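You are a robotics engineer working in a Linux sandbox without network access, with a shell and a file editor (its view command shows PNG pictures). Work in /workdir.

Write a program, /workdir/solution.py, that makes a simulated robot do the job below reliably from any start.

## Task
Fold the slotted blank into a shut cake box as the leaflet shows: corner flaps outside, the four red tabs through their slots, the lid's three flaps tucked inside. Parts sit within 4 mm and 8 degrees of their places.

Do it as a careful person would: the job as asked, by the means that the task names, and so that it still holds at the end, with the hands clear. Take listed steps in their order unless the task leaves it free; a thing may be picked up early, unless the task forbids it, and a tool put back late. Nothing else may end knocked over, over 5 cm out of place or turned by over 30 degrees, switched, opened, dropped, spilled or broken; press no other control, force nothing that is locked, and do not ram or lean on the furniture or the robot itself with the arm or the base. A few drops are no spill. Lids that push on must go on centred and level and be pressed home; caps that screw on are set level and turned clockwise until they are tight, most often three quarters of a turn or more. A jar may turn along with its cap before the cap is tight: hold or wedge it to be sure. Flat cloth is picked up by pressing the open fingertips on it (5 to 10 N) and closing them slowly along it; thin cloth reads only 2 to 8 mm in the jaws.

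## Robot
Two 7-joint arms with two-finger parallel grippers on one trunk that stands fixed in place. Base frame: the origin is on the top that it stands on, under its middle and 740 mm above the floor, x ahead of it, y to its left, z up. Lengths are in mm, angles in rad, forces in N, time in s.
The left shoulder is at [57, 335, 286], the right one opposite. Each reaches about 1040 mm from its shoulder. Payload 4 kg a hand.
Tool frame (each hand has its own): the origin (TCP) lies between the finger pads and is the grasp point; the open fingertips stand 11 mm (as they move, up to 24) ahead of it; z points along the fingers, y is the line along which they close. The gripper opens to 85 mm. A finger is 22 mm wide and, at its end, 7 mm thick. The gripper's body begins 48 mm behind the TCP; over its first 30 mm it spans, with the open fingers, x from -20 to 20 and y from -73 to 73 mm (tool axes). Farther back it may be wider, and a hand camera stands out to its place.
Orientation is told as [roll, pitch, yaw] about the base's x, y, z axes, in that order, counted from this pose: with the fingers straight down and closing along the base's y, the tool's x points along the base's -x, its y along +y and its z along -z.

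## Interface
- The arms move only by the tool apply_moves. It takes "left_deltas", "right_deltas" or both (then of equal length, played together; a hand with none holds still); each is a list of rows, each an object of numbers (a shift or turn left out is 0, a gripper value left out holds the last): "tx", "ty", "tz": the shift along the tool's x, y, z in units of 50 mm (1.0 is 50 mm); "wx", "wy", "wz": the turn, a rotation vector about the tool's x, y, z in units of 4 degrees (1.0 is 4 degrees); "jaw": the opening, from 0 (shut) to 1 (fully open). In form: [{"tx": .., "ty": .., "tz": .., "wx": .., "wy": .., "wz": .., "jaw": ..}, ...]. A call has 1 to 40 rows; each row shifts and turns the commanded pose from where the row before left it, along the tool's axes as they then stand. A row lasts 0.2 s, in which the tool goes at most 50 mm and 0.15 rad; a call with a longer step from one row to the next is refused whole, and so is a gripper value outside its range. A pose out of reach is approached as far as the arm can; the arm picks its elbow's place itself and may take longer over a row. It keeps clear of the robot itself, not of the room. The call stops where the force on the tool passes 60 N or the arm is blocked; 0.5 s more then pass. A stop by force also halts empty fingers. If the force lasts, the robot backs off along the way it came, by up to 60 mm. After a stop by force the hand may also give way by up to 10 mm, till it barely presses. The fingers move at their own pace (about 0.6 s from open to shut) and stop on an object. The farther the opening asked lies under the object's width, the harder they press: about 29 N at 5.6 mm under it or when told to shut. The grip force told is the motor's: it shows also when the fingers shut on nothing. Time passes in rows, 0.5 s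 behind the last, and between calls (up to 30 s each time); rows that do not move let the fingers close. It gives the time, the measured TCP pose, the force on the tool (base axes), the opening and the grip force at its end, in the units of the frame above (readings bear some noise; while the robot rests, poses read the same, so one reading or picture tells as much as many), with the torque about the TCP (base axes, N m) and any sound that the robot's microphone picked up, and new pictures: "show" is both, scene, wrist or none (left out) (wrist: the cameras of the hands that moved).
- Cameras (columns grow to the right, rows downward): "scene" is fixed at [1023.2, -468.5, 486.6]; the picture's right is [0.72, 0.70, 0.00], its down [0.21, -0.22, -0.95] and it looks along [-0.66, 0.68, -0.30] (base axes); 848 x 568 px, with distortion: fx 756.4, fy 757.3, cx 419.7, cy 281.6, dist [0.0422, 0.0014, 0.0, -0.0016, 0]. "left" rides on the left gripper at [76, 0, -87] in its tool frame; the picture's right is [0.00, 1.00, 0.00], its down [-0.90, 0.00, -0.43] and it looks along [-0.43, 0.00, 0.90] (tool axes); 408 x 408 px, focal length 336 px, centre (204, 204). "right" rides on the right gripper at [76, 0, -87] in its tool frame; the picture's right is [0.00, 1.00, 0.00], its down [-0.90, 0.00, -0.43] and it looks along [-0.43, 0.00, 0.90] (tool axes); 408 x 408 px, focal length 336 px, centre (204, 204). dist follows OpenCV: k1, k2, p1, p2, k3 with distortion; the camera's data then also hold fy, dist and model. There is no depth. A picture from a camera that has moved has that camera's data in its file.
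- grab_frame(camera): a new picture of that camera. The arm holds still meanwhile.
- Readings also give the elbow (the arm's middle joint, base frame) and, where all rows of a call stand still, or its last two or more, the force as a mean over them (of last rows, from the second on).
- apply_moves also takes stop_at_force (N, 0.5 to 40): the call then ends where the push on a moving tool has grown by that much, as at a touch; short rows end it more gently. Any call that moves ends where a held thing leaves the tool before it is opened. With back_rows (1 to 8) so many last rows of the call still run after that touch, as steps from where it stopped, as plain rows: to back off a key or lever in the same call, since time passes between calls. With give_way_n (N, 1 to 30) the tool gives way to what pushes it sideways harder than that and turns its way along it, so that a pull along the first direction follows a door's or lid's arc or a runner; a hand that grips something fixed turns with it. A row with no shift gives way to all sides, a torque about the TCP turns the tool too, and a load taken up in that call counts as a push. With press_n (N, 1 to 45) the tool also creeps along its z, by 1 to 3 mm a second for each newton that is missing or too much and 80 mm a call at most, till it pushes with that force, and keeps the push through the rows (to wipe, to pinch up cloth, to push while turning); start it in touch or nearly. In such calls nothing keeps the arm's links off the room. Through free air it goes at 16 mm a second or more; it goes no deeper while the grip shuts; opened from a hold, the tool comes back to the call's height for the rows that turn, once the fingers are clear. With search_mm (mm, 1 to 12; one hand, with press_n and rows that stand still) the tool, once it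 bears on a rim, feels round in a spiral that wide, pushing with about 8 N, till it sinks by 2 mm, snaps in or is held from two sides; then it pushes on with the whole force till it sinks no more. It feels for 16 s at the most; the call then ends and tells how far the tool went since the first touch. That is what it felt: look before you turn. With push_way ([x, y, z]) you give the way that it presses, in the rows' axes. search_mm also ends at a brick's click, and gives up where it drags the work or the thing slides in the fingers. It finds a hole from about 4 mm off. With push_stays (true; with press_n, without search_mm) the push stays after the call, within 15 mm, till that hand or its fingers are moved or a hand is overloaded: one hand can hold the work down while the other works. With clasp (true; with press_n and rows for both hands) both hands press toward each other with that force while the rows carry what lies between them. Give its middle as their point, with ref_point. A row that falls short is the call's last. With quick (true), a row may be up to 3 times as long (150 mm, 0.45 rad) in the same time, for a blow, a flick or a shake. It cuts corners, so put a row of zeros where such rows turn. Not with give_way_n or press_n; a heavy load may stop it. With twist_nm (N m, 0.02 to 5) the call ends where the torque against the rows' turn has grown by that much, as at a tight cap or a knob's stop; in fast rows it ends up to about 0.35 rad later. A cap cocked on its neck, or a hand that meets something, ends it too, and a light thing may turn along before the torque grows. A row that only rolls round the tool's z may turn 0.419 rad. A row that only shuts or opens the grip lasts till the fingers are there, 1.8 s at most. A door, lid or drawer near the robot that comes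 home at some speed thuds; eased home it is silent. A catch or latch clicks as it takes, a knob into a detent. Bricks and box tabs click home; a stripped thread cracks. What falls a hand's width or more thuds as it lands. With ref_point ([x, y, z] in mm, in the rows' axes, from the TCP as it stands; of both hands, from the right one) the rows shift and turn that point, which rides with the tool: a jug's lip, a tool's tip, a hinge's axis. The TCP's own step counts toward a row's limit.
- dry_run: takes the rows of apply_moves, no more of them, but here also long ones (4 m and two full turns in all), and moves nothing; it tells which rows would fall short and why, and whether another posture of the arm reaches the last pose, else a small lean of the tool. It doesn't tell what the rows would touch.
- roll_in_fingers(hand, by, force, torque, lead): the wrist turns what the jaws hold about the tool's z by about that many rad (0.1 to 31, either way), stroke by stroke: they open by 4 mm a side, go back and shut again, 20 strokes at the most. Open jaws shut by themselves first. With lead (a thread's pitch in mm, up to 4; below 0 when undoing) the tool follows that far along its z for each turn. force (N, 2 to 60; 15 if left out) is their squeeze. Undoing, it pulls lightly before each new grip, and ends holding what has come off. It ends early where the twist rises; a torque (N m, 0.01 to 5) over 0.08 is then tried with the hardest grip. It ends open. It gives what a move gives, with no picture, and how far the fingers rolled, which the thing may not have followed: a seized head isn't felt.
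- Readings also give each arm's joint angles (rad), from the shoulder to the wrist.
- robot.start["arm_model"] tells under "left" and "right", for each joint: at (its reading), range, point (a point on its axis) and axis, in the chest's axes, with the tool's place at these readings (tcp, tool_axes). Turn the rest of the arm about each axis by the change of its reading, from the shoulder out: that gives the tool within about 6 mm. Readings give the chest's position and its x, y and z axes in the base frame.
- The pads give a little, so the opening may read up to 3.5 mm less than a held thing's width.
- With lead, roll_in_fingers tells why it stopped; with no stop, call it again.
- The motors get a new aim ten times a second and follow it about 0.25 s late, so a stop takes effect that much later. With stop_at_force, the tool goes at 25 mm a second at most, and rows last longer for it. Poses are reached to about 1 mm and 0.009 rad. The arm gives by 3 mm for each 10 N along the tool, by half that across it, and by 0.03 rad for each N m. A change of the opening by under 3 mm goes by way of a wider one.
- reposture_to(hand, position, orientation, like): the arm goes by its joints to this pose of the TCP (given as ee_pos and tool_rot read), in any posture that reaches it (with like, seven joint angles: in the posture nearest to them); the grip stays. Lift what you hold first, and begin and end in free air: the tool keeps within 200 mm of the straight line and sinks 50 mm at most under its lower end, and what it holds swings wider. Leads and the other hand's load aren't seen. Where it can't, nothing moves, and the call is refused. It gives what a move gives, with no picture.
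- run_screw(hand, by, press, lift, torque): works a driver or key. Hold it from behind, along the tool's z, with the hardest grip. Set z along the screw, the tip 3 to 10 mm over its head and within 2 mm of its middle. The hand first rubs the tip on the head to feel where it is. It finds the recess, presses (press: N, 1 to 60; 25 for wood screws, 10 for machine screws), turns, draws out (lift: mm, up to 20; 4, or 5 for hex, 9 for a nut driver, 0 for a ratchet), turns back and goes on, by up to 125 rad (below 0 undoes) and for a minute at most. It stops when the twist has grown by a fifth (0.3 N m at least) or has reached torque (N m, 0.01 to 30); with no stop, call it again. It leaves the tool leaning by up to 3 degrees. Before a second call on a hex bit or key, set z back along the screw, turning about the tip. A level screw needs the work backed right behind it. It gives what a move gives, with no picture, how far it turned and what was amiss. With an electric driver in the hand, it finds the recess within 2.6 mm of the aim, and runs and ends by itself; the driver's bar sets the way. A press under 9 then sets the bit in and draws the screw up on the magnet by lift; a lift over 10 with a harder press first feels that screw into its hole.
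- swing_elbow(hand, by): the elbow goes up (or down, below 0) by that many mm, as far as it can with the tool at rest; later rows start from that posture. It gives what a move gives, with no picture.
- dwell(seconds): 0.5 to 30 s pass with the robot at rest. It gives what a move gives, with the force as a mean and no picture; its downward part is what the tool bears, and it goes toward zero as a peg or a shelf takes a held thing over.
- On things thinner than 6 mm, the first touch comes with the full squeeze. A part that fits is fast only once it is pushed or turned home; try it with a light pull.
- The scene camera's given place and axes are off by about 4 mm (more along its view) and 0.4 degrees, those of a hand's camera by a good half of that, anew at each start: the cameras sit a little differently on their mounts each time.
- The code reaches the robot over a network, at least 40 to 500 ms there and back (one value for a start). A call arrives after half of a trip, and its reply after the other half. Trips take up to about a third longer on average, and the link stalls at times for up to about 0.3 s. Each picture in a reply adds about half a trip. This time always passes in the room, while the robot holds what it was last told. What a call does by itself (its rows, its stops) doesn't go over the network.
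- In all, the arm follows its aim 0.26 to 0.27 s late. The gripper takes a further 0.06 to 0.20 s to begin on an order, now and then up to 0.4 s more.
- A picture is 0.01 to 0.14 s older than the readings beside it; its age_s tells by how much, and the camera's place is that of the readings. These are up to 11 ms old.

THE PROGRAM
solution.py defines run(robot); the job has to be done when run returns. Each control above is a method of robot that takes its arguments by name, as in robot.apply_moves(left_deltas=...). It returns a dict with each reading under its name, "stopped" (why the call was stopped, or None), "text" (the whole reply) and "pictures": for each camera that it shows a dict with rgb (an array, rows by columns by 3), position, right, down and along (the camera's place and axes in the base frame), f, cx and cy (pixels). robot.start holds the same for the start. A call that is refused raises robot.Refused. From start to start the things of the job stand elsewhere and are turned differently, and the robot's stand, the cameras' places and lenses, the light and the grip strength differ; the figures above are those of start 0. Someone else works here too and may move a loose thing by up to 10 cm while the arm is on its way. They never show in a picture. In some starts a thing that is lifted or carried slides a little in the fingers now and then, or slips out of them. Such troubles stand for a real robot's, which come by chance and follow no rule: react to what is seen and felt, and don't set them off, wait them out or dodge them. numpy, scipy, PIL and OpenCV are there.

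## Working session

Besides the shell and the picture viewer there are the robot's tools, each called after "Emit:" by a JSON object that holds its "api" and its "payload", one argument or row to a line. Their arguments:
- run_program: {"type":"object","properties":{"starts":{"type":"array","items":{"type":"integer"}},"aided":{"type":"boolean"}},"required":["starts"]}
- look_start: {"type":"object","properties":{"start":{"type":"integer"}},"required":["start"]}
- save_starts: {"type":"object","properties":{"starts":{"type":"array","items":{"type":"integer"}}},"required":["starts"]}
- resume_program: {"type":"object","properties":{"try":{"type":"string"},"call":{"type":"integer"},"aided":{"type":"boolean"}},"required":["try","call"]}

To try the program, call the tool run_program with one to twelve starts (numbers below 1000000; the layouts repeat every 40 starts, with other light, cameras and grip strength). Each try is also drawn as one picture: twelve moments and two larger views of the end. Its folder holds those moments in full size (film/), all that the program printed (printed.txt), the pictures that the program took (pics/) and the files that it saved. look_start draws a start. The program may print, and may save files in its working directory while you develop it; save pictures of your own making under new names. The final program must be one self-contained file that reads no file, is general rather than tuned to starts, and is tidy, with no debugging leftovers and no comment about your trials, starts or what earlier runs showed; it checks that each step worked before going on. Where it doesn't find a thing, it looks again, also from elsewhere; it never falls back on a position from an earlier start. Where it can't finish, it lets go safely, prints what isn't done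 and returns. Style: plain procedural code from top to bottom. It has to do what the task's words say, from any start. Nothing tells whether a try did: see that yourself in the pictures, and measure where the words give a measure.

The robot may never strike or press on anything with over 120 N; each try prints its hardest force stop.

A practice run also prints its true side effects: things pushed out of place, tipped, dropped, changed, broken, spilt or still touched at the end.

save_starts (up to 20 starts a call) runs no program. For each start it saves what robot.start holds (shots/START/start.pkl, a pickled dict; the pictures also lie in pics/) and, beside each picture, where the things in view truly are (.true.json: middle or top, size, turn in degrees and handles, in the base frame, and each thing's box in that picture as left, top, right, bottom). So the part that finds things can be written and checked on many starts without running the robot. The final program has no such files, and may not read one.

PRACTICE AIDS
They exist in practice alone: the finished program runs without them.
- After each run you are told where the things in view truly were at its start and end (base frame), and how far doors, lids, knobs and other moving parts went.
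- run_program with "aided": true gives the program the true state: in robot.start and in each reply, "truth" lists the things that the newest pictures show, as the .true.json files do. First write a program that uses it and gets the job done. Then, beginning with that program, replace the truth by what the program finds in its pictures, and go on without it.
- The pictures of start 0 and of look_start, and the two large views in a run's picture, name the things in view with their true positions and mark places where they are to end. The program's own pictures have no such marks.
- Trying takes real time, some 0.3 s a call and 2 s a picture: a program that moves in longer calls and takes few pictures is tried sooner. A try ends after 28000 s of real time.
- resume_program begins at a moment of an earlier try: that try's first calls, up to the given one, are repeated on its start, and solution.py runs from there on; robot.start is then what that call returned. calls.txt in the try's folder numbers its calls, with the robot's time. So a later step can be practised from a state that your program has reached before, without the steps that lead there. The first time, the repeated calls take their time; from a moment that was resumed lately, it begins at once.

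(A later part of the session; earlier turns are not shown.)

```bash
cd /workdir/src; cat a_geo.py b_arm.py c_room.py
```

```text
"""Folds the slotted blank into a shut cake box, following the leaflet.

Lengths are in mm and card angles in degrees. Poses are 4 x 4 matrices. The blank's own
frame lies on the table under the middle of its base, x to the right and y toward the lid.
"""
import itertools

import cv2
import numpy as np
from scipy import ndimage
from scipy.spatial.transform import Rotation

X, Y, Z = np.eye(3)
HANDS = ('left', 'right')
OTHER = {'left': 'right', 'right': 'left'}
SIDES = {'left': -1, 'right': 1}


# ---------------------------------------------------------------- geometry

def unit(v):
    v = np.asarray(v, float)
    return v / np.maximum(np.linalg.norm(v, axis=-1, keepdims=True), 1e-12)


def turn(axis, degrees):
    return Rotation.from_rotvec(np.radians(degrees) * unit(axis)).as_matrix()


def pose(position, axes=np.eye(3)):
    matrix = np.eye(4)
    matrix[:3, :3], matrix[:3, 3] = axes, position
    return matrix


def moved(matrix, points):
    return np.asarray(points, float) @ np.swapaxes(matrix[..., :3, :3], -1, -2) + matrix[..., None, :3, 3]


def on_table(places):
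    """The poses of places (x, y, yaw in degrees) on the table."""
    places = np.asarray(places, float)
    poses = np.tile(np.eye(4), (*places.shape[:-1], 1, 1))
    cosine, sine = np.cos(np.radians(places[..., 2])), np.sin(np.radians(places[..., 2]))
    poses[..., 0, 0], poses[..., 0, 1], poses[..., 1, 0], poses[..., 1, 1] = cosine, -sine, sine, cosine
    poses[..., :2, 3] = places[..., :2]
    return poses


def place_of(ground):
    return np.array([*ground[:2, 3], np.degrees(np.arctan2(ground[1, 0], ground[0, 0]))])


def axes_from(z, x):
    z = unit(z)
    x = unit(x - z * (x @ z))
    return np.column_stack([x, np.cross(z, x), z])


def wrap(degrees):
    return (degrees + 180) % 360 - 180


def apart(a, b):
    """Distance in mm and angle in rad between two poses."""
    cosine = (np.trace(a[:3, :3].T @ b[:3, :3]) - 1) / 2
    return np.linalg.norm(a[:3, 3] - b[:3, 3]), np.arccos(np.clip(cosine, -1, 1))


def between(a, b, mm, rad):
    """Evenly spaced poses after a, up to and including b."""
    distance, angle = apart(a, b)
    count = int(max(1, np.ceil(distance / mm), np.ceil(angle / rad)))
    shares = np.arange(1, count + 1)[:, None] / count
    spin = Rotation.from_matrix(a[:3, :3].T @ b[:3, :3]).as_rotvec()
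    poses = np.tile(np.eye(4), (count, 1, 1))
    poses[:, :3, :3] = a[:3, :3] @ Rotation.from_rotvec(shares * spin).as_matrix()
    poses[:, :3, 3] = a[:3, 3] + shares * (b[:3, 3] - a[:3, 3])
    return list(poses)


# ---------------------------------------------------------------- the blank

# Each panel: its parent, the start of its crease there, the directions along and out from
# the crease, and its outline in those two directions.
PANELS = {'base': (None, (0, 0), (1, 0), (0, 1), [(-69, -61), (69, -61), (69, 61), (-69, 61)])}
PANELS['front wall'] = ('base', (0, -61), (1, 0), (0, -1), [(-71, 0), (71, 0), (71, 66), (-71, 66)])
PANELS['back wall'] = ('base', (0, 61), (1, 0), (0, 1), [(-71, 0), (71, 0), (71, 67), (-71, 67)])
PANELS['lid'] = ('back wall', (0, 67), (1, 0), (0, 1), [(-66.6, 0), (66.6, 0), (66.6, 120), (-66.6, 120)])
PANELS['tuck flap'] = ('lid', (0, 120), (1, 0), (0, 1), [(-66, 0), (66, 0), (66, 11), (58, 19), (-58, 19), (-66, 11)])
for side, sign in SIDES.items():
    PANELS[f'{side} wall'] = ('base', (69 * sign, 0), (0, 1), (sign, 0), [(-60, 0), (60, 0), (60, 66.3), (-60, 66.3)])
    PANELS[f'{side} dust flap'] = ('lid', (66.6 * sign, 0), (0, 1), (sign, 0), [(2, 0), (116, 0), (62, 60)])
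    for end in ('front', 'back'):
        PANELS[f'{end} {side} corner flap'] = (f'{end} wall', (71 * sign, 0), (0, 1), (sign, 0),
                                               [(2, 0), (65.3, 0), (64.3, 17.5), (42, 30), (4.3, 30)])
        PANELS[f'{end} {side} tab'] = (f'{end} {side} corner flap', (0, 30), (1, 0), (0, 1),
                                       [(10.2, 0), (29.2, 0), (29.3, 5), (25.5, 11), (14.2, 11), (10.2, 5)])

# A shape gives every crease's angle, and how far the tray is tipped on to its back wall.
FLAT = {'tipped': 0, 'front wall': 12, 'back wall': 0, 'lid': 0, 'tuck flap': 16}
for side in SIDES:
    FLAT.update({f'{side} wall': 14, f'{side} dust flap': 14})
    for end in ('front', 'back'):
        FLAT.update({f'{end} {side} corner flap': 10, f'{end} {side} tab': 16})


def panel_frames(shape):
    """Each panel's frame: x along its crease, y out from it, z out of its inner face."""
    frames = {'base': pose([0, 61, 1], turn(X, -shape['tipped'])) @ pose([0, -61, 0])}
    for name, (parent, start, along, out, _) in PANELS.items():
        if parent:
            cosine, sine = np.cos(np.radians(shape[name])), np.sin(np.radians(shape[name]))
            frames[name] = frames[parent] @ np.array([[along[0], out[0] * cosine, -out[0] * sine, start[0]],
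                                                      [along[1], out[1] * cosine, -out[1] * sine, start[1]],
                                                      [0, sine, cosine, 0], [0, 0, 0, 1]])
    return frames


def outline_dots(outline, step):
    """Points round an outline and on a coarser grid inside it."""
    corners = np.array(outline, float)
    dots = [np.linspace(a, b, int(np.linalg.norm(b - a) / step) + 1, endpoint=False)
            for a, b in zip(corners, np.roll(corners, -1, 0))]
    low, high = corners.min(0), corners.max(0)
    for dot in itertools.product(*[np.arange(low[i] + 2 * step, high[i] - step, 2 * step) for i in (0, 1)]):
        if cv2.pointPolygonTest(corners.astype('f4'), dot, False) > 0:
            dots.append([dot])
    return np.pad(np.vstack(dots), ((0, 0), (0, 1)))


DOTS = {name: outline_dots(panel[4], 8) for name, panel in PANELS.items()}


def card_dots(shape, names=tuple(PANELS)):
    frames = panel_frames(shape)
    return np.vstack([moved(frames[name], DOTS[name]) for name in names])


# ---------------------------------------------------------------- the arms

SHOULDER = {'left': np.array([60, 330, 285.7]), 'right': np.array([60, -330, 285.7])}
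JOINT_SIGN = {'left': np.array([-1, 1, 1, 1, 1, 1, 1]), 'right': np.array([1, 1, -1, 1, -1, 1, -1])}
UPPER_ARM, FOREARM, WRIST_TO_TCP = 420.8, 314.4, 309.5
JOINT_LOW = np.array([-3.054, -2.199, -3.054, 0.035, -3.054, -2.042, -3.054])
JOINT_HIGH = np.array([3.054, 2.199, 3.054, 2.531, 3.054, 2.042, 3.054])
JOINT_SPARE = np.array([0.1, 0.1, 0.1, 0.035, 0.12, 0.08, 0.12])
TOOL_DOWN = np.diag([-1.0, 1.0, -1.0])
FULLY_OPEN = 85.0

# Balls that cover a hand with shut fingers: x, y, z from the TCP, radius, and the share of
# the opening by which each moves outward.
HAND_BALLS = np.array([
    (0, 1, 13, 12, .5), (0, -1, 13, 12, -.5), (0, 6, -6, 17, .5), (0, -6, -6, 17, -.5),
    (0, 16, -30, 23, .45), (0, -16, -30, 23, -.45), (0, 38, -62, 26, .12), (0, -38, -62, 26, -.12),
    (0, 0, -85, 40, 0), (-30, 0, -98, 30, 0), (80, 0, -98, 31, 0), (52, 0, -128, 22, 0), (0, 0, -135, 44, 0),
    (52, 24, -178, 28, 0), (52, -24, -178, 28, 0), (0, 0, -185, 46, 0), (0, 0, -240, 47, 0), (0, 0, -305, 56, 0)])
FINGER_BALLS = 8
ARM_RADIUS = 50
RADII = np.r_[HAND_BALLS[:, 3], [ARM_RADIUS] * 8]


def fingertips_ahead(opening):
    return float(np.interp(opening, [0, 20, 42, 64, 85], [24, 23.9, 22.2, 17.8, 10.7]))


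def tool_at(tip, axes, opening=0):
    """The tool pose that has the middle of its fingertips at this point."""
    return pose(tip - axes[:, 2] * fingertips_ahead(opening), axes)


def drawn_back(tool, mm):
    return tool @ pose([0, 0, -mm])


def finger_corners(axes, opening=0):
    """The corners of both fingertips, from their middle; the first four are the +y finger's."""
    return np.array([(x, finger * (opening / 2 + y), 0)
                     for finger in (1, -1) for y in (0, 7) for x in (-11, 11)]) @ axes.T


def hand_balls(tools, opening):
    centres = HAND_BALLS[:, :3] + np.outer(HAND_BALLS[:, 4] * opening, Y)
    centres[:6, 2] += fingertips_ahead(opening) - 24
    return moved(tools, centres)


def arm_balls(hand, tools, elbows, opening):
    """Centres of the balls that cover the hand, the forearm and the upper arm."""
    wrists = tools[..., :3, 3] - WRIST_TO_TCP * tools[..., :3, 2]
    forearm = [elbows + share * (wrists - elbows) for share in (0.8, 0.6, 0.4, 0.2, 0)]
    upper = [elbows + share * (SHOULDER[hand] - elbows) for share in (0.18, 0.36, 0.54)]
    return np.concatenate([hand_balls(tools, opening), np.stack(forearm + upper, -2)], -2)


def gap_between(balls, others):
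    """The least gap between two sets of balls (whole arms or only hands)."""
    square = ((balls ** 2).sum(-1)[..., :, None] + (others ** 2).sum(-1)[..., None, :]
              - 2 * balls @ np.swapaxes(others, -1, -2))
    radii = RADII[:balls.shape[-2], None] + RADII[:others.shape[-2]]
    return (np.sqrt(np.maximum(square, 0)) - radii).min((-1, -2))


def gap_to_dots(tools, opening, dots, fingers=True):
    """The least gap between each tool pose's hand and some points, with or without its fingers."""
    local = (dots - tools[..., None, :3, 3]) @ tools[..., :3, :3]
    x, y = np.abs(local[..., 0]), np.abs(local[..., 1]) - opening / 2
    back = fingertips_ahead(opening) - local[..., 2]
    links = np.minimum(0.8 * (back - 8), 63 - 0.38 * opening)
    gap = np.maximum.reduce([x - 20, 0.8 * (y - links), 40 - back, back - 115, np.minimum(6 - y, 66 - back)])
    if fingers:
        gap = np.minimum(gap, np.maximum.reduce([x - 11, -y, 0.85 * (y - 7 - 0.6 * np.maximum(back - 4, 0)),
                                                 -back, back - 46]))
    for ball in HAND_BALLS[FINGER_BALLS:FINGER_BALLS + 5]:
        gap = np.minimum(gap, np.linalg.norm(local - ball[:3], axis=-1) - ball[3])
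    return gap.min(-1)


def zyz_angles(axes):
    return (np.arctan2(axes[..., 1, 2], axes[..., 0, 2]), np.arccos(np.clip(axes[..., 2, 2], -1, 1)),
            np.arctan2(axes[..., 2, 1], -axes[..., 2, 0]))


def elbow_up(hand, tools):
    """Joint angles and elbow places for tool poses, with the elbow at its highest."""
    wrists = tools[..., :3, 3] - WRIST_TO_TCP * tools[..., :3, 2]
    span = np.linalg.norm(wrists - SHOULDER[hand], axis=-1)
    ahead = unit(wrists - SHOULDER[hand])
    up = unit(Z - ahead * ahead[..., 2:])
    rise = np.arccos(np.clip((UPPER_ARM ** 2 + span ** 2 - FOREARM ** 2) / (2 * UPPER_ARM * span), -1, 1))[..., None]
    bend = np.arccos(np.clip((span ** 2 - UPPER_ARM ** 2 - FOREARM ** 2) / (2 * UPPER_ARM * FOREARM), -1, 1))
    upper, across = ahead * np.cos(rise) + up * np.sin(rise), np.cross(up, ahead)
    elbows = SHOULDER[hand] + UPPER_ARM * upper
    fore = unit(wrists - elbows)
    q1 = np.arctan2(ahead[..., 1], ahead[..., 0])
    q2 = np.arctan2(upper[..., 0] * np.cos(q1) + upper[..., 1] * np.sin(q1), upper[..., 2])
    q5, q6, q7 = zyz_angles(np.stack([np.cross(across, fore), across, fore], -2) @ (tools[..., :3, :3] * [-1, -1, 1]))
    flip = np.abs(q5) > 2.0
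    q5, q6, q7 = q5 - flip * np.pi * np.sign(q5), np.where(flip, -q6, q6), q7 - flip * np.pi * np.sign(q7)
    return np.stack([q1, q2, 0 * q1, bend, q5, q6, q7], -1) * JOINT_SIGN[hand], elbows


def forward(hand, joints):
    """The tool pose, the elbow and the Jacobian (m and rad) at these joint angles."""
    frame, point, axes, points = np.eye(3), SHOULDER[hand], [], []
    for index, angle in enumerate(joints * JOINT_SIGN[hand]):
        point = point + frame[:, 2] * {3: UPPER_ARM, 4: FOREARM}.get(index, 0)
        c, s = np.cos(angle), np.sin(angle)
        axes.append(frame[:, 1 if index % 2 else 2] * JOINT_SIGN[hand][index])
        points.append(point)
        frame = frame @ ([[c, 0, s], [0, 1, 0], [-s, 0, c]] if index % 2 else [[c, -s, 0], [s, c, 0], [0, 0, 1]])
    tcp = point + WRIST_TO_TCP * frame[:, 2]
    jacobian = np.hstack([np.cross(axes, tcp - points) / 1000, axes]).T
    return pose(tcp, frame * [-1, -1, 1]), points[3], jacobian


def joint_step(hand, joints, goal):
    """The smallest change of the joints that brings the tool to a pose close by."""
    tool, _, jacobian = forward(hand, joints)
    spin = goal[:3, :3] @ tool[:3, :3].T
    error = np.r_[(goal[:3, 3] - tool[:3, 3]) / 1000, (spin - spin.T)[[2, 0, 1], [1, 2, 0]] / 2]
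    return joints + jacobian.T @ np.linalg.solve(jacobian @ jacobian.T + 1e-6 * np.eye(6), error)


def joint_room(joints):
    """How far the joints are from their stops: under 0 is too near, 1 is ample."""
    return (np.minimum(joints - JOINT_LOW, JOINT_HIGH - joints) / JOINT_SPARE - 1).min(-1) / 1.5


PARK = {hand: pose([325, -260 * SIDES[hand], 320], turn(Y, 24) @ turn(Z, 180 + 7 * SIDES[hand]) @ TOOL_DOWN) for hand in HANDS}
PARKED = {hand: arm_balls(hand, PARK[hand], elbow_up(hand, PARK[hand])[1], 30) for hand in HANDS}


# ---------------------------------------------------------------- the room

CELL = 10.0
GRID_LOW, GRID_SIZE = np.array([-350.0, -750.0, 0.0]), np.array([106, 151, 80])
GRID = GRID_LOW + CELL * np.stack(np.indices(GRID_SIZE, dtype='f4'), -1)
ROOM = {}


def gap_to_stand(points):
    """Distance to the robot's mast, its foot and the two arm bases."""
    x, y, z = points[..., 0], points[..., 1], points[..., 2]
    foot = np.maximum(np.hypot(x, y) - 55, z - 75)
    plate = np.maximum.reduce([np.abs(x + 20) - 92, np.abs(y) - 32, np.abs(z - 85) - 35])
    pole = np.hypot(x + 0.27 * np.maximum(z - 110, 0), y) - 22
    bases = np.maximum(np.hypot(x - 60, np.abs(y) - 330) - 48, z - 335)
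    return np.minimum.reduce([foot, plate, pole, bases])


def depth_map(inside):
    """How far each cell lies inside a region; outside it is negative."""
    cells = ndimage.distance_transform_edt(inside) - ndimage.distance_transform_edt(~inside) + 0.5 - inside
    return (CELL * cells).astype('f4')


def set_room(filled, table):
    """Keeps distance maps for the cells that things fill, for the table's top and for each arm."""
    ROOM['things'], ROOM['table'] = depth_map(~filled), depth_map(table)[..., None]
    for hand in HANDS:
        ROOM[hand] = np.minimum(ROOM['things'], gap_to_stand(GRID))
        for centre, radius in zip(PARKED[OTHER[hand]], RADII):
            ROOM[hand] = np.minimum(ROOM[hand], np.linalg.norm(GRID - centre, axis=-1) - radius)


def room_map(name, points):
    cells = np.clip(np.rint((points - GRID_LOW) / CELL).astype(int), 0, np.array(ROOM[name].shape) - 1)
    return ROOM[name][cells[..., 0], cells[..., 1], cells[..., 2]]


def air_room(hand, balls):
    """How free an arm's balls are of the room: under 0 is too near, 1 is ample."""
    gaps = room_map(hand, balls) - RADII
    gaps[..., FINGER_BALLS:] = np.minimum(gaps[..., FINGER_BALLS:], balls[..., FINGER_BALLS:, 2] - RADII[FINGER_BALLS:])
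    return (gaps.min(-1) - 4) / 25


def card_room(dots, rests, grounds):
    """How free the card is of other things, and how well the table bears it, at these poses."""
    dots = moved(grounds, dots)
    stand = gap_to_stand(dots) - 10
    return np.minimum.reduce([(room_map('things', dots).min(-1) - 4) / 20,
                              (room_map('table', moved(grounds, rests)).min(-1) - 4) / 15,
                              np.where(dots[..., 2] > 22, stand / 15, 1 + stand.clip(-60, 0) / 80).min(-1)])
```

```bash
cd /workdir/src; cat d_move.py e_ways.py
```

```text
# ---------------------------------------------------------------- moving

FAST, STEADY, SLOW = 45.0, 12.0, 4.0
TIGHTEST = -0.09
ELBOW_SLACK = 35.0
ARM = {hand: {} for hand in HANDS}
BOX = {'place': None, 'shape': dict(FLAT), 'pushed home': {}, 'time': 0}


def take_readings(reply):
    BOX['time'] = reply['time']
    for hand in HANDS:
        axes = Rotation.from_euler('xyz', reply[f'{hand}_tool_rot']).as_matrix() @ TOOL_DOWN
        ARM[hand].update(measured=pose(reply[f'{hand}_ee_pos'], axes), joints=np.array(reply[f'{hand}_joint angles']),
                         elbow=np.array(reply[f'{hand}_elbow']), force=np.array(reply[f'{hand}_wrist_force']),
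                         gap=reply[f'{hand}_opening'])
    return reply


def standing_balls(hand):
    return arm_balls(hand, ARM[hand]['measured'], ARM[hand]['elbow'], ARM[hand]['opening'])


def play(robot, hand, path, **options):
    """Runs a path of (tool pose, opening, mm a row) steps and returns the robot's last reply."""
    arm, rows = ARM[hand], []
    for goal, opening, pace in path:
        for tool in between(arm['tool'], goal, pace, min(0.14, pace / 90)):
            step = np.linalg.inv(arm['tool']) @ tool
            values = np.r_[step[:3, 3] / 50, Rotation.from_matrix(step[:3, :3]).as_rotvec(degrees=True) / 4]
            rows.append(dict(zip(('tx', 'ty', 'tz', 'wx', 'wy', 'wz'), values.tolist())))
            if opening != arm['opening']:
                rows[-1]['jaw'] = opening / FULLY_OPEN
            arm.update(tool=tool, opening=opening)
    for first in range(0, len(rows), 40):
        reply = take_readings(robot.apply_moves(**{f'{hand}_deltas': rows[first:first + 40]}, **options))
        note_heard(reply)
        if reply['stopped'] or 'out of reach' in reply['text']:
            arm.update(tool=arm['measured'], opening=arm['gap'])
            raise RuntimeError(f"the {hand} hand was stopped: {reply['stopped'] or 'out of reach'}")
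    return reply


def settle(robot, hand):
    """Lets a hand in the air come to rest and returns its picture. Takes over its pose if it is astray."""
    arm = ARM[hand]
    reply = play(robot, hand, [(arm['tool'], arm['opening'], SLOW)] * 2, show='wrist')
    distance, angle = apart(arm['tool'], arm['measured'])
    if distance > 2.2 or angle > 0.015:
        note('resync', (arm['measured'] - arm['tool'])[:3, 3].round(1), '%.3f' % angle)
        arm['tool'] = arm['measured']
    return reply['pictures'][hand]


def trace(hand, joints, start, path, other=None, dots=None):
    """Follows a path as the arm would. Returns the least room on the way, and the last joint angles."""
    tools, elbows, rooms = [start], [forward(hand, joints)[1]], [joint_room(joints)]
    for goal, _, _ in path:
        for tool in between(tools[-1], goal, 22, 0.09):
            before, joints = joints, joint_step(hand, joint_step(hand, joints, tool), tool)
            rooms.append(joint_room(joints))
            if np.abs(joints - before).max() > 0.6 or rooms[-1] < min(-0.5, rooms[-2]):
                return -1, joints
            tools.append(tool)
            elbows.append(forward(hand, joints)[1])
    opening = max(step[1] for step in path)
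    balls = arm_balls(hand, np.array(tools), np.array(elbows), opening)
    rooms = np.minimum(np.maximum(rooms, 0.2 * np.array(rooms)), air_room(hand, balls))
    if other is not None:
        rooms = np.minimum(rooms, (gap_between(balls, other) - 2) / 20)
    if dots is not None:
        rooms = np.minimum(rooms, (gap_to_dots(np.array(tools), opening, dots) - 6) / 15)
    # An arm that starts somewhere tight may leave, as long as it gets no tighter.
    tight = np.argmax(rooms > 0)
    return (rooms[tight:] if rooms[:tight + 1].min() > rooms[0] - 0.1 else rooms).min(), joints


def lean_and_roll(tool):
    """Splits a tool's axes into a lean from the vertical (a rotation vector) and a roll in degrees."""
    axis = np.cross(Z, -tool[:3, 2])
    lean = unit(axis) * np.arctan2(np.linalg.norm(axis), -tool[2, 2])
    upright = Rotation.from_rotvec(-lean).as_matrix() @ tool[:3, :3] @ TOOL_DOWN
    return lean, np.degrees(np.arctan2(upright[1, 0], upright[0, 0]))


def routes(start, goal, opening):
    """Paths through the air between two poses, the shorter ones first."""
    (lean0, roll0), (lean1, roll1) = lean_and_roll(start), lean_and_roll(goal)
    short = wrap(roll1 - roll0)
    for rise, outward in ((0, 0), (70, 0), (70, 80), (160, 0), (0, 110), (160, 130), (240, 50), (100, -70)):
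        for roll in (short, short - 360 * np.sign(short)):
            path = []
            for share in np.linspace(0, 1, 9)[1:]:
                bulge = np.sin(np.pi * share) ** 0.5 if share < 1 else 0
                position = start[:3, 3] + share * (goal[:3, 3] - start[:3, 3]) + bulge * (rise * Z + outward * X)
                lean = Rotation.from_rotvec(lean0 + share * (lean1 - lean0)).as_matrix()
                path.append(pose(position, lean @ turn(Z, roll0 + share * roll) @ TOOL_DOWN))
            if not rise and not outward and apart(start, goal)[1] < 0.6 and roll == short:
                path = [goal]
            yield [(tool, opening, FAST) for tool in path]


def find_route(hand, start, joints, goal, opening, other, dots, least=0):
    """A clear path between two poses that ends in the usual posture (or None), and the joint angles there."""
    wanted, best = elbow_up(hand, goal)[0], (least, None, None)
    for path in routes(start, goal, opening):
        room, reached = trace(hand, joints, start, path, other, dots)
        off = reached - wanted
        if room > best[0] and abs(off[4] + off[6]) < 2 and abs(reached[4]) < 2.6 and abs(off[0]) < 1.3:
            best = room, path, reached
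            if room > 0:
                break
    return best[1:]


def route_from_here(hand, goal, opening):
    dots = None if BOX['place'] is None else moved(on_table(BOX['place']), card_dots(BOX['shape']))
    return find_route(hand, ARM[hand]['tool'], ARM[hand]['joints'], goal, opening, standing_balls(OTHER[hand]), dots, TIGHTEST)[0]


def with_elbow_raised(hand, joints, tool):
    """The joint angles to expect from raising the elbow, which ends a little short of its highest place."""
    highest = elbow_up(hand, tool)[1]
    for _ in range(50):
        _, elbow, jacobian = forward(hand, joints)
        if np.linalg.norm(elbow - highest) < ELBOW_SLACK:
            break
        idle = 0.04 * np.linalg.svd(jacobian)[2][-1]
        joints = joint_step(hand, max(joints + idle, joints - idle, key=lambda near: forward(hand, near)[1][2]), tool)
    return joints


def raise_elbow(robot, hand):
    highest = elbow_up(hand, ARM[hand]['tool'])[1]
    if np.linalg.norm(ARM[hand]['elbow'] - highest) > ELBOW_SLACK:
        take_readings(robot.swing_elbow(hand=hand, by=float(highest[2] - ARM[hand]['elbow'][2] + 5)))


def reposture(robot, hand, tool):
    angles = Rotation.from_matrix(tool[:3, :3] @ TOOL_DOWN).as_euler('xyz')
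    take_readings(robot.reposture_to(hand=hand, position=tool[:3, 3].tolist(), orientation=angles.tolist(),
                                     like=elbow_up(hand, tool)[0].tolist()))
    ARM[hand]['tool'] = tool if apart(tool, ARM[hand]['measured'])[0] < 5 else ARM[hand]['measured']
    note('reposture', hand, (ARM[hand]['joints'] - elbow_up(hand, tool)[0]).round(2))


def park(robot, hand):
    """Takes a hand up and out of the way, into the usual posture."""
    arm = ARM[hand]
    if apart(arm['tool'], PARK[hand])[0] > 8:
        path = route_from_here(hand, PARK[hand], arm['opening'])
        if path is None:
            raise_elbow(robot, hand)
            path = route_from_here(hand, PARK[hand], arm['opening'])
        lifted = pose(max(0, 260 - arm['tool'][2, 3]) * Z) @ arm['tool']
        play(robot, hand, path or [(lifted, arm['opening'], FAST)])
    off = np.abs(arm['joints'] - elbow_up(hand, PARK[hand])[0]).max()
    if off > 1.2 or apart(arm['tool'], PARK[hand])[0] > 8:
        reposture(robot, hand, PARK[hand])
    elif off > 0.25:
        raise_elbow(robot, hand)


def travel(robot, hand, path):
    """Takes a hand through the air to the start of a path, in a posture that can follow the rest of it."""
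    goal, opening, _ = path[0]
    route = route_from_here(hand, goal, opening)
    if route is None:
        raise RuntimeError(f'no clear way for the {hand} hand')
    play(robot, hand, route)
    other = standing_balls(OTHER[hand])
    best = trace(hand, with_elbow_raised(hand, ARM[hand]['joints'], goal), goal, path[1:], other)[0]
    if trace(hand, ARM[hand]['joints'], goal, path[1:], other)[0] < min(0.4, best - 0.02):
        raise_elbow(robot, hand)
    if trace(hand, ARM[hand]['joints'], goal, path[1:], other)[0] < TIGHTEST:
        raise RuntimeError(f'the {hand} arm has too little room')


# ---------------------------------------------------------------- ways to touch the card
#
# A way is one manner of doing a stroke, in the blank's frame: its path from a pose in the air,
# and its score. A job lists the ways for the hand that works and for the hand that holds.

FLOOR_PUSH, ROOF_PUSH, RIM_PUSH, HOME_PUSH = 22, 16, 12, 8


def make_way(path, leave, keys, shapes, touched, cost, press=None):
    """Scores a path by how clear its key steps stay of the card, which then has these shapes."""
    tools = np.array([path[index][0] for index in keys])
    others = [name for name in PANELS if name not in touched]
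    gap = min(min(gap_to_dots(tool, path[index][1], shape_dots(shape, others)),
                  gap_to_dots(tool, path[index][1], shape_dots(shape, touched), False))
              for index, tool, shape in zip(keys, tools, shapes))
    opening = max(step[1] for step in path)
    over_table = (hand_balls(tools, opening)[:, 4:, 2] - HAND_BALLS[4:, 3]).min()
    return {'path': path, 'leave': leave, 'keys': np.array([path[0][0], *tools]), 'opening': opening,
            'room': min((gap - 2.5) / 4, (over_table - 2) / 6), 'cost': cost, 'press': press}


KNOWN_DOTS = {}


def shape_dots(shape, names):
    key = (tuple(shape.values()), tuple(names))
    if key not in KNOWN_DOTS:
        if len(KNOWN_DOTS) > 400:
            KNOWN_DOTS.clear()
        KNOWN_DOTS[key] = card_dots(shape, names)
    return KNOWN_DOTS[key]


def entry(tool, opening):
    """The steps that bring the fingers to a pose along their own line, from the air."""
    return [(drawn_back(tool, 100), opening, FAST), (drawn_back(tool, 22), opening, FAST), (tool, opening, 7.0)]


def leaning(out, along, back, aside, flip):
    """Tool axes with a finger's narrow side toward a crease, the wrist leaning back from it and aside."""
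    back, aside = np.radians([back, aside])
    up = (Z * np.cos(back) + out * np.sin(back)) * np.cos(aside) + along * np.sin(aside)
    return axes_from(-up, flip * (out * np.cos(back) - Z * np.sin(back)))


def pushing(axes, lead, frame, at, length, depth, squeeze):
    """The shut hand against a panel's outer face, its tip this far past the panel's free edge."""
    along, out, inner, start = frame[:3].T
    up, corners = -axes[:, 2], finger_corners(axes)
    edge = start + at * along + length * out - inner
    if up @ inner > 0:
        tip = edge - depth * up - (11 - squeeze) * lead
    else:
        aside = up @ along
        tip = edge - depth * (aside * along + np.sqrt(1 - aside ** 2) * out) - 11 * lead
        tip -= inner * (((tip + corners - edge) @ inner).max() - squeeze)
    return tool_at(tip + up * max(0, 0.5 - (tip + corners)[:, 2].min()) / up[2], axes)


def fold_arc(shape, panel, axes, lead, at, length, goal, depths, squeeze):
    """Tool poses that carry a panel from where it is to a goal angle, with the angle at each."""
    first = shape[panel]
    angles = np.linspace(first, goal, int(abs(goal - first) / 6) + 2)
    return angles, [pushing(axes, lead, panel_frames({**shape, panel: angle})[panel], at, length,
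                            np.interp(angle, [45, 85], depths), np.interp(angle, [25, 50, goal - 15, goal], squeeze))
                    for angle in angles]


def lifting(angles, arc, lead, pace):
    """The steps that bring the fingers against a panel's edge, let them bite, and follow an arc."""
    path = entry(pose(-9 * unit(lead * [1, 1, 0])) @ arc[0], 0) + [(arc[0], 0, 2.0)] * 3
    return path + [(tool, 0, pace * np.interp(angle, [25, 50], [0.4, 1])) for angle, tool in zip(angles[1:], arc[1:])]


def fold_ways(shape, panel, spots, length, goal, rest, depths, backs, asides=(-32, -16, 0, 16, 32),
              squeeze=(2, 0, 0, 0), touched=(), linger=12, press=None):
    """Ways to fold a panel that lies on the table over to a goal angle and let it spring back to rest."""
    along, out = panel_frames({**shape, panel: 0})[panel][:3, :2].T
    ways = []
    for at, back, aside, flip in itertools.product(spots, backs, asides, (1, -1)):
        axes = leaning(out, along, back, aside, flip)
        lead = -flip * axes[:, 0]
        angles, arc = fold_arc(shape, panel, axes, lead, at, length, goal, depths, squeeze)
        path = lifting(angles, arc, lead, np.clip(length / 8, 2, 8)) + [(arc[-1], 0, SLOW)] * linger
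        home = [tool for angle, tool in zip(angles, arc) if angle > rest - 14][::-2][1:] or [arc[-1]]
        away = pose(-5 * lead) @ home[-1]
        leave = [(tool, 0, STEADY) for tool in home] + [(away, 0, STEADY)] * 2 + [(drawn_back(away, 100), 0, FAST)]
        keys = np.linspace(0, len(arc) - 1, 5).astype(int)
        ways.append(make_way(path, leave, keys + 5, [{**shape, panel: angles[key]} for key in keys], [panel, *touched],
                             0.004 * (abs(back - backs[0]) + abs(aside) / 2), press))
        note_way(ways, at, back, aside, flip)
    return ways


def tab_ways(shape, corner):
    """Ways to wipe a tab over on to its corner flap with a level sweep of the fingertips."""
    tab, flap, end = f'{corner} tab', f'{corner} corner flap', corner.split()[0]
    root = moved(panel_frames(shape)[tab], [[19.8, 0, 0]])[0]
    out, ways = np.sign(root[0]) * X, []
    for back, aside, flip in itertools.product((0, -10), (-32, -16, 0, 16, 32), (1, -1)):
        axes = leaning(out, Y, back, aside, flip)
        corners = finger_corners(axes)
        lowest = corners[np.argmin(corners[:, 2] + 0.01 * corners @ out)]
        shift = np.array([(corners @ out).min() * out[0], lowest[1] * min(1, abs(aside) / 30), lowest[2]])
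        sweep = [(17, root[2] - 0.5), (-1, root[2] - 0.5), (-6, root[2] * 0.4 + 3.5), (-12, 4.0), (-1, 24)]
        tools = [tool_at(root * [1, 1, 0] + reach * out + height * Z - shift, axes) for reach, height in sweep]
        path = entry(tools[0], 0) + [(tool, 0, 3.0) for tool in tools[1:4]]
        leave = [(tools[4], 0, 7.0), (drawn_back(tools[4], 90), 0, FAST)]
        ways.append(make_way(path, leave, [2, 5], [shape] * 2, [tab, flap, f'{end} wall'], 0.004 * (abs(back) + abs(aside) / 2)))
        note_way(ways, back, aside, flip)
    return ways


def wrap_ways(shape, side):
    """Ways to stand the front wall up and roll its corner flap round with the jaws astride the corner."""
    sign, flap, opening = SIDES[side], f'front {side} corner flap', 30
    touched = ['front wall', flap, f'front {side} tab', f'{side} wall']
    upright, ways = {**shape, 'front wall': 90}, []
    for back, aside, flip in itertools.product((0, 10, 20), (0, 12, 24, 34), (1, -1)):
        axes = leaning(-Y, sign * X, back, aside, flip)
        angles, arc = fold_arc(shape, 'front wall', axes, -flip * axes[:, 0], 51 * sign, 66, 90, (7, 16), (2, 0, 0, 0))
        path = lifting(angles, arc, Y, 8.0)
        raised = len(path) - 1
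        for roll in (0, 0, 10, 20, 30, 38, 44, 49, 53, 53):
            rolled = turn(Z, roll * sign) @ axes
            corners = finger_corners(rolled, opening).reshape(2, 4, 3)
            on_wall, on_flap = corners if rolled[0, 1] * sign < 0 else corners[::-1]
            anchor = np.array([51 * sign, -61, 50]) - on_wall[np.argmax(on_wall @ [0.001 * sign, 1, 0.0005])]
            anchor[0] += sign * max(0, 68.5 - ((anchor + on_flap)[:, 0] * sign).min()) * (roll > 30)
            path.append((tool_at(anchor, rolled, opening), opening, 4.0))
        wrapped = len(path) - 1
        away = pose([14 * sign, -14, 0]) @ path[-1][0]
        leave = [(away, opening, STEADY), (drawn_back(away, 90), opening, FAST)]
        ways.append(make_way(path, leave, [5, (5 + raised) // 2, raised + 1, wrapped],
                             [shape, {**shape, 'front wall': angles[(len(angles) - 1) // 2]}, upright, {**upright, flap: 90}],
                             touched, 0.004 * (abs(back) + abs(aside - 18) / 2), -HOME_PUSH * sign * X))
        note_way(ways, back, aside, flip)
    return ways


def face_arc(axes, frames, spots):
    """Tool poses that keep the tip's leading corner on these spots of a turning panel's outer face."""
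    corners = finger_corners(axes)
    reach = corners @ frames[0][:3, 2]
    leading = corners[reach > reach.max() - 0.1].mean(0)
    return [tool_at(moved(frame, [[*spot, -1]])[0] - leading - frame[:3, 2] * ((corners - leading) @ frame[:3, 2]).max(), axes)
            for frame, spot in zip(frames, spots)]


def flap_ways(shape, corner):
    """Ways to push the corner flap of a standing wall home with a fingertip."""
    flap, (end, side), ways = f'{corner} corner flap', corner.split(), []
    shapes = [{**shape, flap: angle} for angle in np.linspace(min(shape[flap], 80), 98, 8)]
    frames, out = [panel_frames(step)[flap] for step in shapes], SIDES[side] * X
    for back, aside, flip in itertools.product((25, 15, 35), (-32, -16, 0, 16, 32), (1, -1)):
        arc = face_arc(leaning(out, Y, back, aside, flip), frames, [(30, 24)] * len(frames))
        path = entry(pose(-9 * frames[0][:3, 2]) @ arc[0], 0) + [(tool, 0, 3.0) for tool in arc]
        away = pose(12 * out) @ arc[-1]
        ways.append(make_way(path, [(away, 0, STEADY), (drawn_back(away, 100), 0, FAST)], [2, 3, 9],
                             [shape, shapes[0], {**shape, flap: 90}], [flap, f'{corner} tab', f'{end} wall', f'{side} wall'],
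                             0.004 * (abs(back - 25) + abs(aside) / 2), -HOME_PUSH * out))
        note_way(ways, back, aside, flip)
    return ways


def tipping_ways(shape):
    """Ways to tip the tray over on to its back wall with a fingertip, which then stays to hold it down."""
    shapes = [{**shape, 'tipped': angle, 'back wall': angle} for angle in np.linspace(0, 90, 19)]
    frames, keys, ways = [panel_frames(step)['front wall'] for step in shapes], [0, 6, 12, 18], []
    for at, back, aside, flip in itertools.product((-35, 35), (20, 10, 32), (-32, -16, 0, 16, 32), (1, -1)):
        arc = face_arc(leaning(-Y, X, back, aside, flip), frames, [(at, 50)] * len(frames))
        path = entry(pose(-8 * Y) @ arc[0], 0) + [(pose(1.0 * Y) @ arc[0], 0, 2.5)] * 3
        path += [(tool, 0, 7.0) for tool in arc[1:]] + [(pose(-3 * Z) @ arc[-1], 0, 2.0)]
        leave = [(pose(12 * Z) @ arc[-1], 0, SLOW), (drawn_back(arc[-1], 100), 0, FAST)]
        ways.append(make_way(path, leave, np.add(keys, 5), [shapes[key] for key in keys], ['front wall'],
                             0.004 * (abs(back - 20) + abs(aside) / 2), -ROOF_PUSH * Z))
        note_way(ways, at, back, aside, flip)
    return ways


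def lid_ways(shape):
    """Ways to stroke the standing lid shut. The path ends where the other hand has to make room."""
    shapes = [{**shape, 'lid': angle} for angle in np.r_[np.linspace(min(shape['lid'], 60), 72, 9), 77, 81, 85, 88, 91, 93]]
    frames, keys, ways = [panel_frames(step)['lid'] for step in shapes], [0, 4, 11], []
    for at, back, aside, flip in itertools.product((0, -25, 25), (25, 15, 35), (-32, -16, 0, 16, 32), (1, -1)):
        arc = face_arc(leaning(Y, X, back, aside, flip), frames, [(at, 100)] * len(frames))
        path = entry(pose(12 * Y) @ arc[0], 0) + [(tool, 0, 7.0) for tool in arc[:9]] + [(tool, 0, 3.0) for tool in arc[9:12]]
        leave = [(tool, 0, 3.0) for tool in arc[12:] + arc[-1:] * 3]
        leave += [(pose(8 * Z) @ arc[-1], 0, SLOW), (drawn_back(arc[-1], 100), 0, FAST)]
        ways.append(make_way(path, leave, np.add(keys, 3), [shapes[key] for key in keys], ['lid', 'tuck flap'],
                             0.004 * (abs(back - 25) + abs(aside) / 2 + abs(at))))
        note_way(ways, at, back, aside, flip)
    return ways


def rim_ways(shape):
    """Ways to hold the tray down by its front wall's rim, leaning away from the lid."""
    ways = []
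    for at, back, aside, flip in itertools.product((-38, 38), (20, 13, 28), (-24, -12, 0, 12, 24), (1, -1)):
        axes = leaning(-Y, X, back, aside, flip)
        tool = tool_at(np.array([at, -54.5 - finger_corners(axes)[:, 1].max(), 63 + 7 * np.sin(np.radians(abs(aside)))]), axes)
        path = entry(pose(7 * Z) @ tool, 0) + [(tool, 0, 3.0)]
        ways.append(make_way(path, [(pose(14 * Z) @ tool, 0, 7.0), path[0]], [0, 1, 3], [shape, shape, {**shape, 'lid': 84}], ['front wall', 'lid', 'tuck flap'],
                             0.004 * (abs(back - 20) + abs(aside)), -RIM_PUSH * Z))
        note_way(ways, at, back, aside, flip)
    return ways


PRESS_AXES = [turn(Z, toward) @ turn(Y, lean) @ turn(Z, roll) @ TOOL_DOWN
              for lean in (0, 18, 36) for toward in range(0, 360, 45) for roll in range(0, 360, 90) if lean or toward < 90]
DRAG_AXES = [turn(Z, toward) @ turn(Y, lean) @ turn(Z, roll) @ TOOL_DOWN
             for lean in (0, 24) for toward in range(0, 360, 90) for roll in (0, 180) if lean or not roll]


def press_ways(shapes, panel, spots, cost=0.0, force=FLOOR_PUSH, choices=PRESS_AXES):
    """Ways to hold the blank down by pressing the shut fingertips on these spots of a level panel."""
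    others = np.vstack([shape_dots(shape, [name for name in PANELS if name != panel]) for shape in shapes])
    others = np.unique(others[others[:, 2] > spots[0][2] + 2].round(), axis=0)
    ways = []
    for axes in choices:
        corners = finger_corners(axes)
        lowest = corners[corners[:, 2] < corners[:, 2].min() + 0.1].mean(0)
        tools = np.array([tool_at(spot - lowest - 4 * Z, axes) for spot in spots])
        for tool, gap in zip(tools, gap_to_dots(tools, 0, np.vstack([others, -999 * Z]))):
            path = entry(pose(6 * Z) @ tool, 0) + [(tool, 0, 3.0)]
            ways.append({'path': path, 'leave': [(pose(14 * Z) @ tool, 0, 7.0), path[0]], 'keys': np.array([path[0][0], tool]),
                         'opening': 0, 'room': (gap - 4) / 6, 'cost': cost + 0.2 * np.arccos(-axes[2, 2]), 'press': -force * Z})
            note_way(ways, panel, (tool[:3, 3] + 24 * axes[:, 2]).round(), axes[:, 2].round(1))
    return ways


def pinch_ways(shape, panel, spots, leans, motion=None):
    """Ways to pinch a standing panel and to go on through some (place, shape) steps with it."""
    ways, opening, motion = [], 26, motion or [((0, 0, 0), shape)]
    height, angle, cost = (66.3, 90, 0) if panel.endswith('wall') else (60, 96, 0.4)
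    frames = [panel_frames({**step, panel: angle})[panel] for _, step in motion]
    touched = [panel] + [f'{end} {panel[:-5]} corner flap' for end in ('front', 'back') if panel.endswith('wall')]
    keys = sorted({0, len(motion) // 2, len(motion) - 1})
    for at, lean, flip in itertools.product(spots, leans, (1, -1)):
        axes = turn(Z, lean) @ axes_from(-Y, flip * X) * [1, np.linalg.det(frames[0]), 1]
        grip = tool_at(np.array([at, height - min(24, 40 * np.cos(np.radians(lean))), 0]), axes)
        steps = [(frames[key] @ grip, opening, SLOW) for key in [0] + keys]
        way = make_way(steps, [], range(1, len(steps)), [motion[key][1] for key in keys], touched,
                       cost + 0.17 * max(np.arccos(-tool[2, 2]) for tool, _, _ in steps))
        tools = [on_table(place) @ frame @ grip for (place, _), frame in zip(motion, frames)]
        way['path'] = entry(tools[0], opening) + [(tools[0], 0, SLOW)] * 2 + [(tool, 0, 9.0) for tool in tools[1:]]
        way['leave'] = [(tools[-1], opening, SLOW)] * 2 + entry(tools[-1], opening)[1::-1]
        way['keys'] = np.array([way['path'][0][0]] + [way['leave'][-1][0]] * (len(keys) > 1) + [tools[key] for key in keys])
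        ways.append(way)
        note_way(ways, panel, at, lean, flip)
    return ways
```

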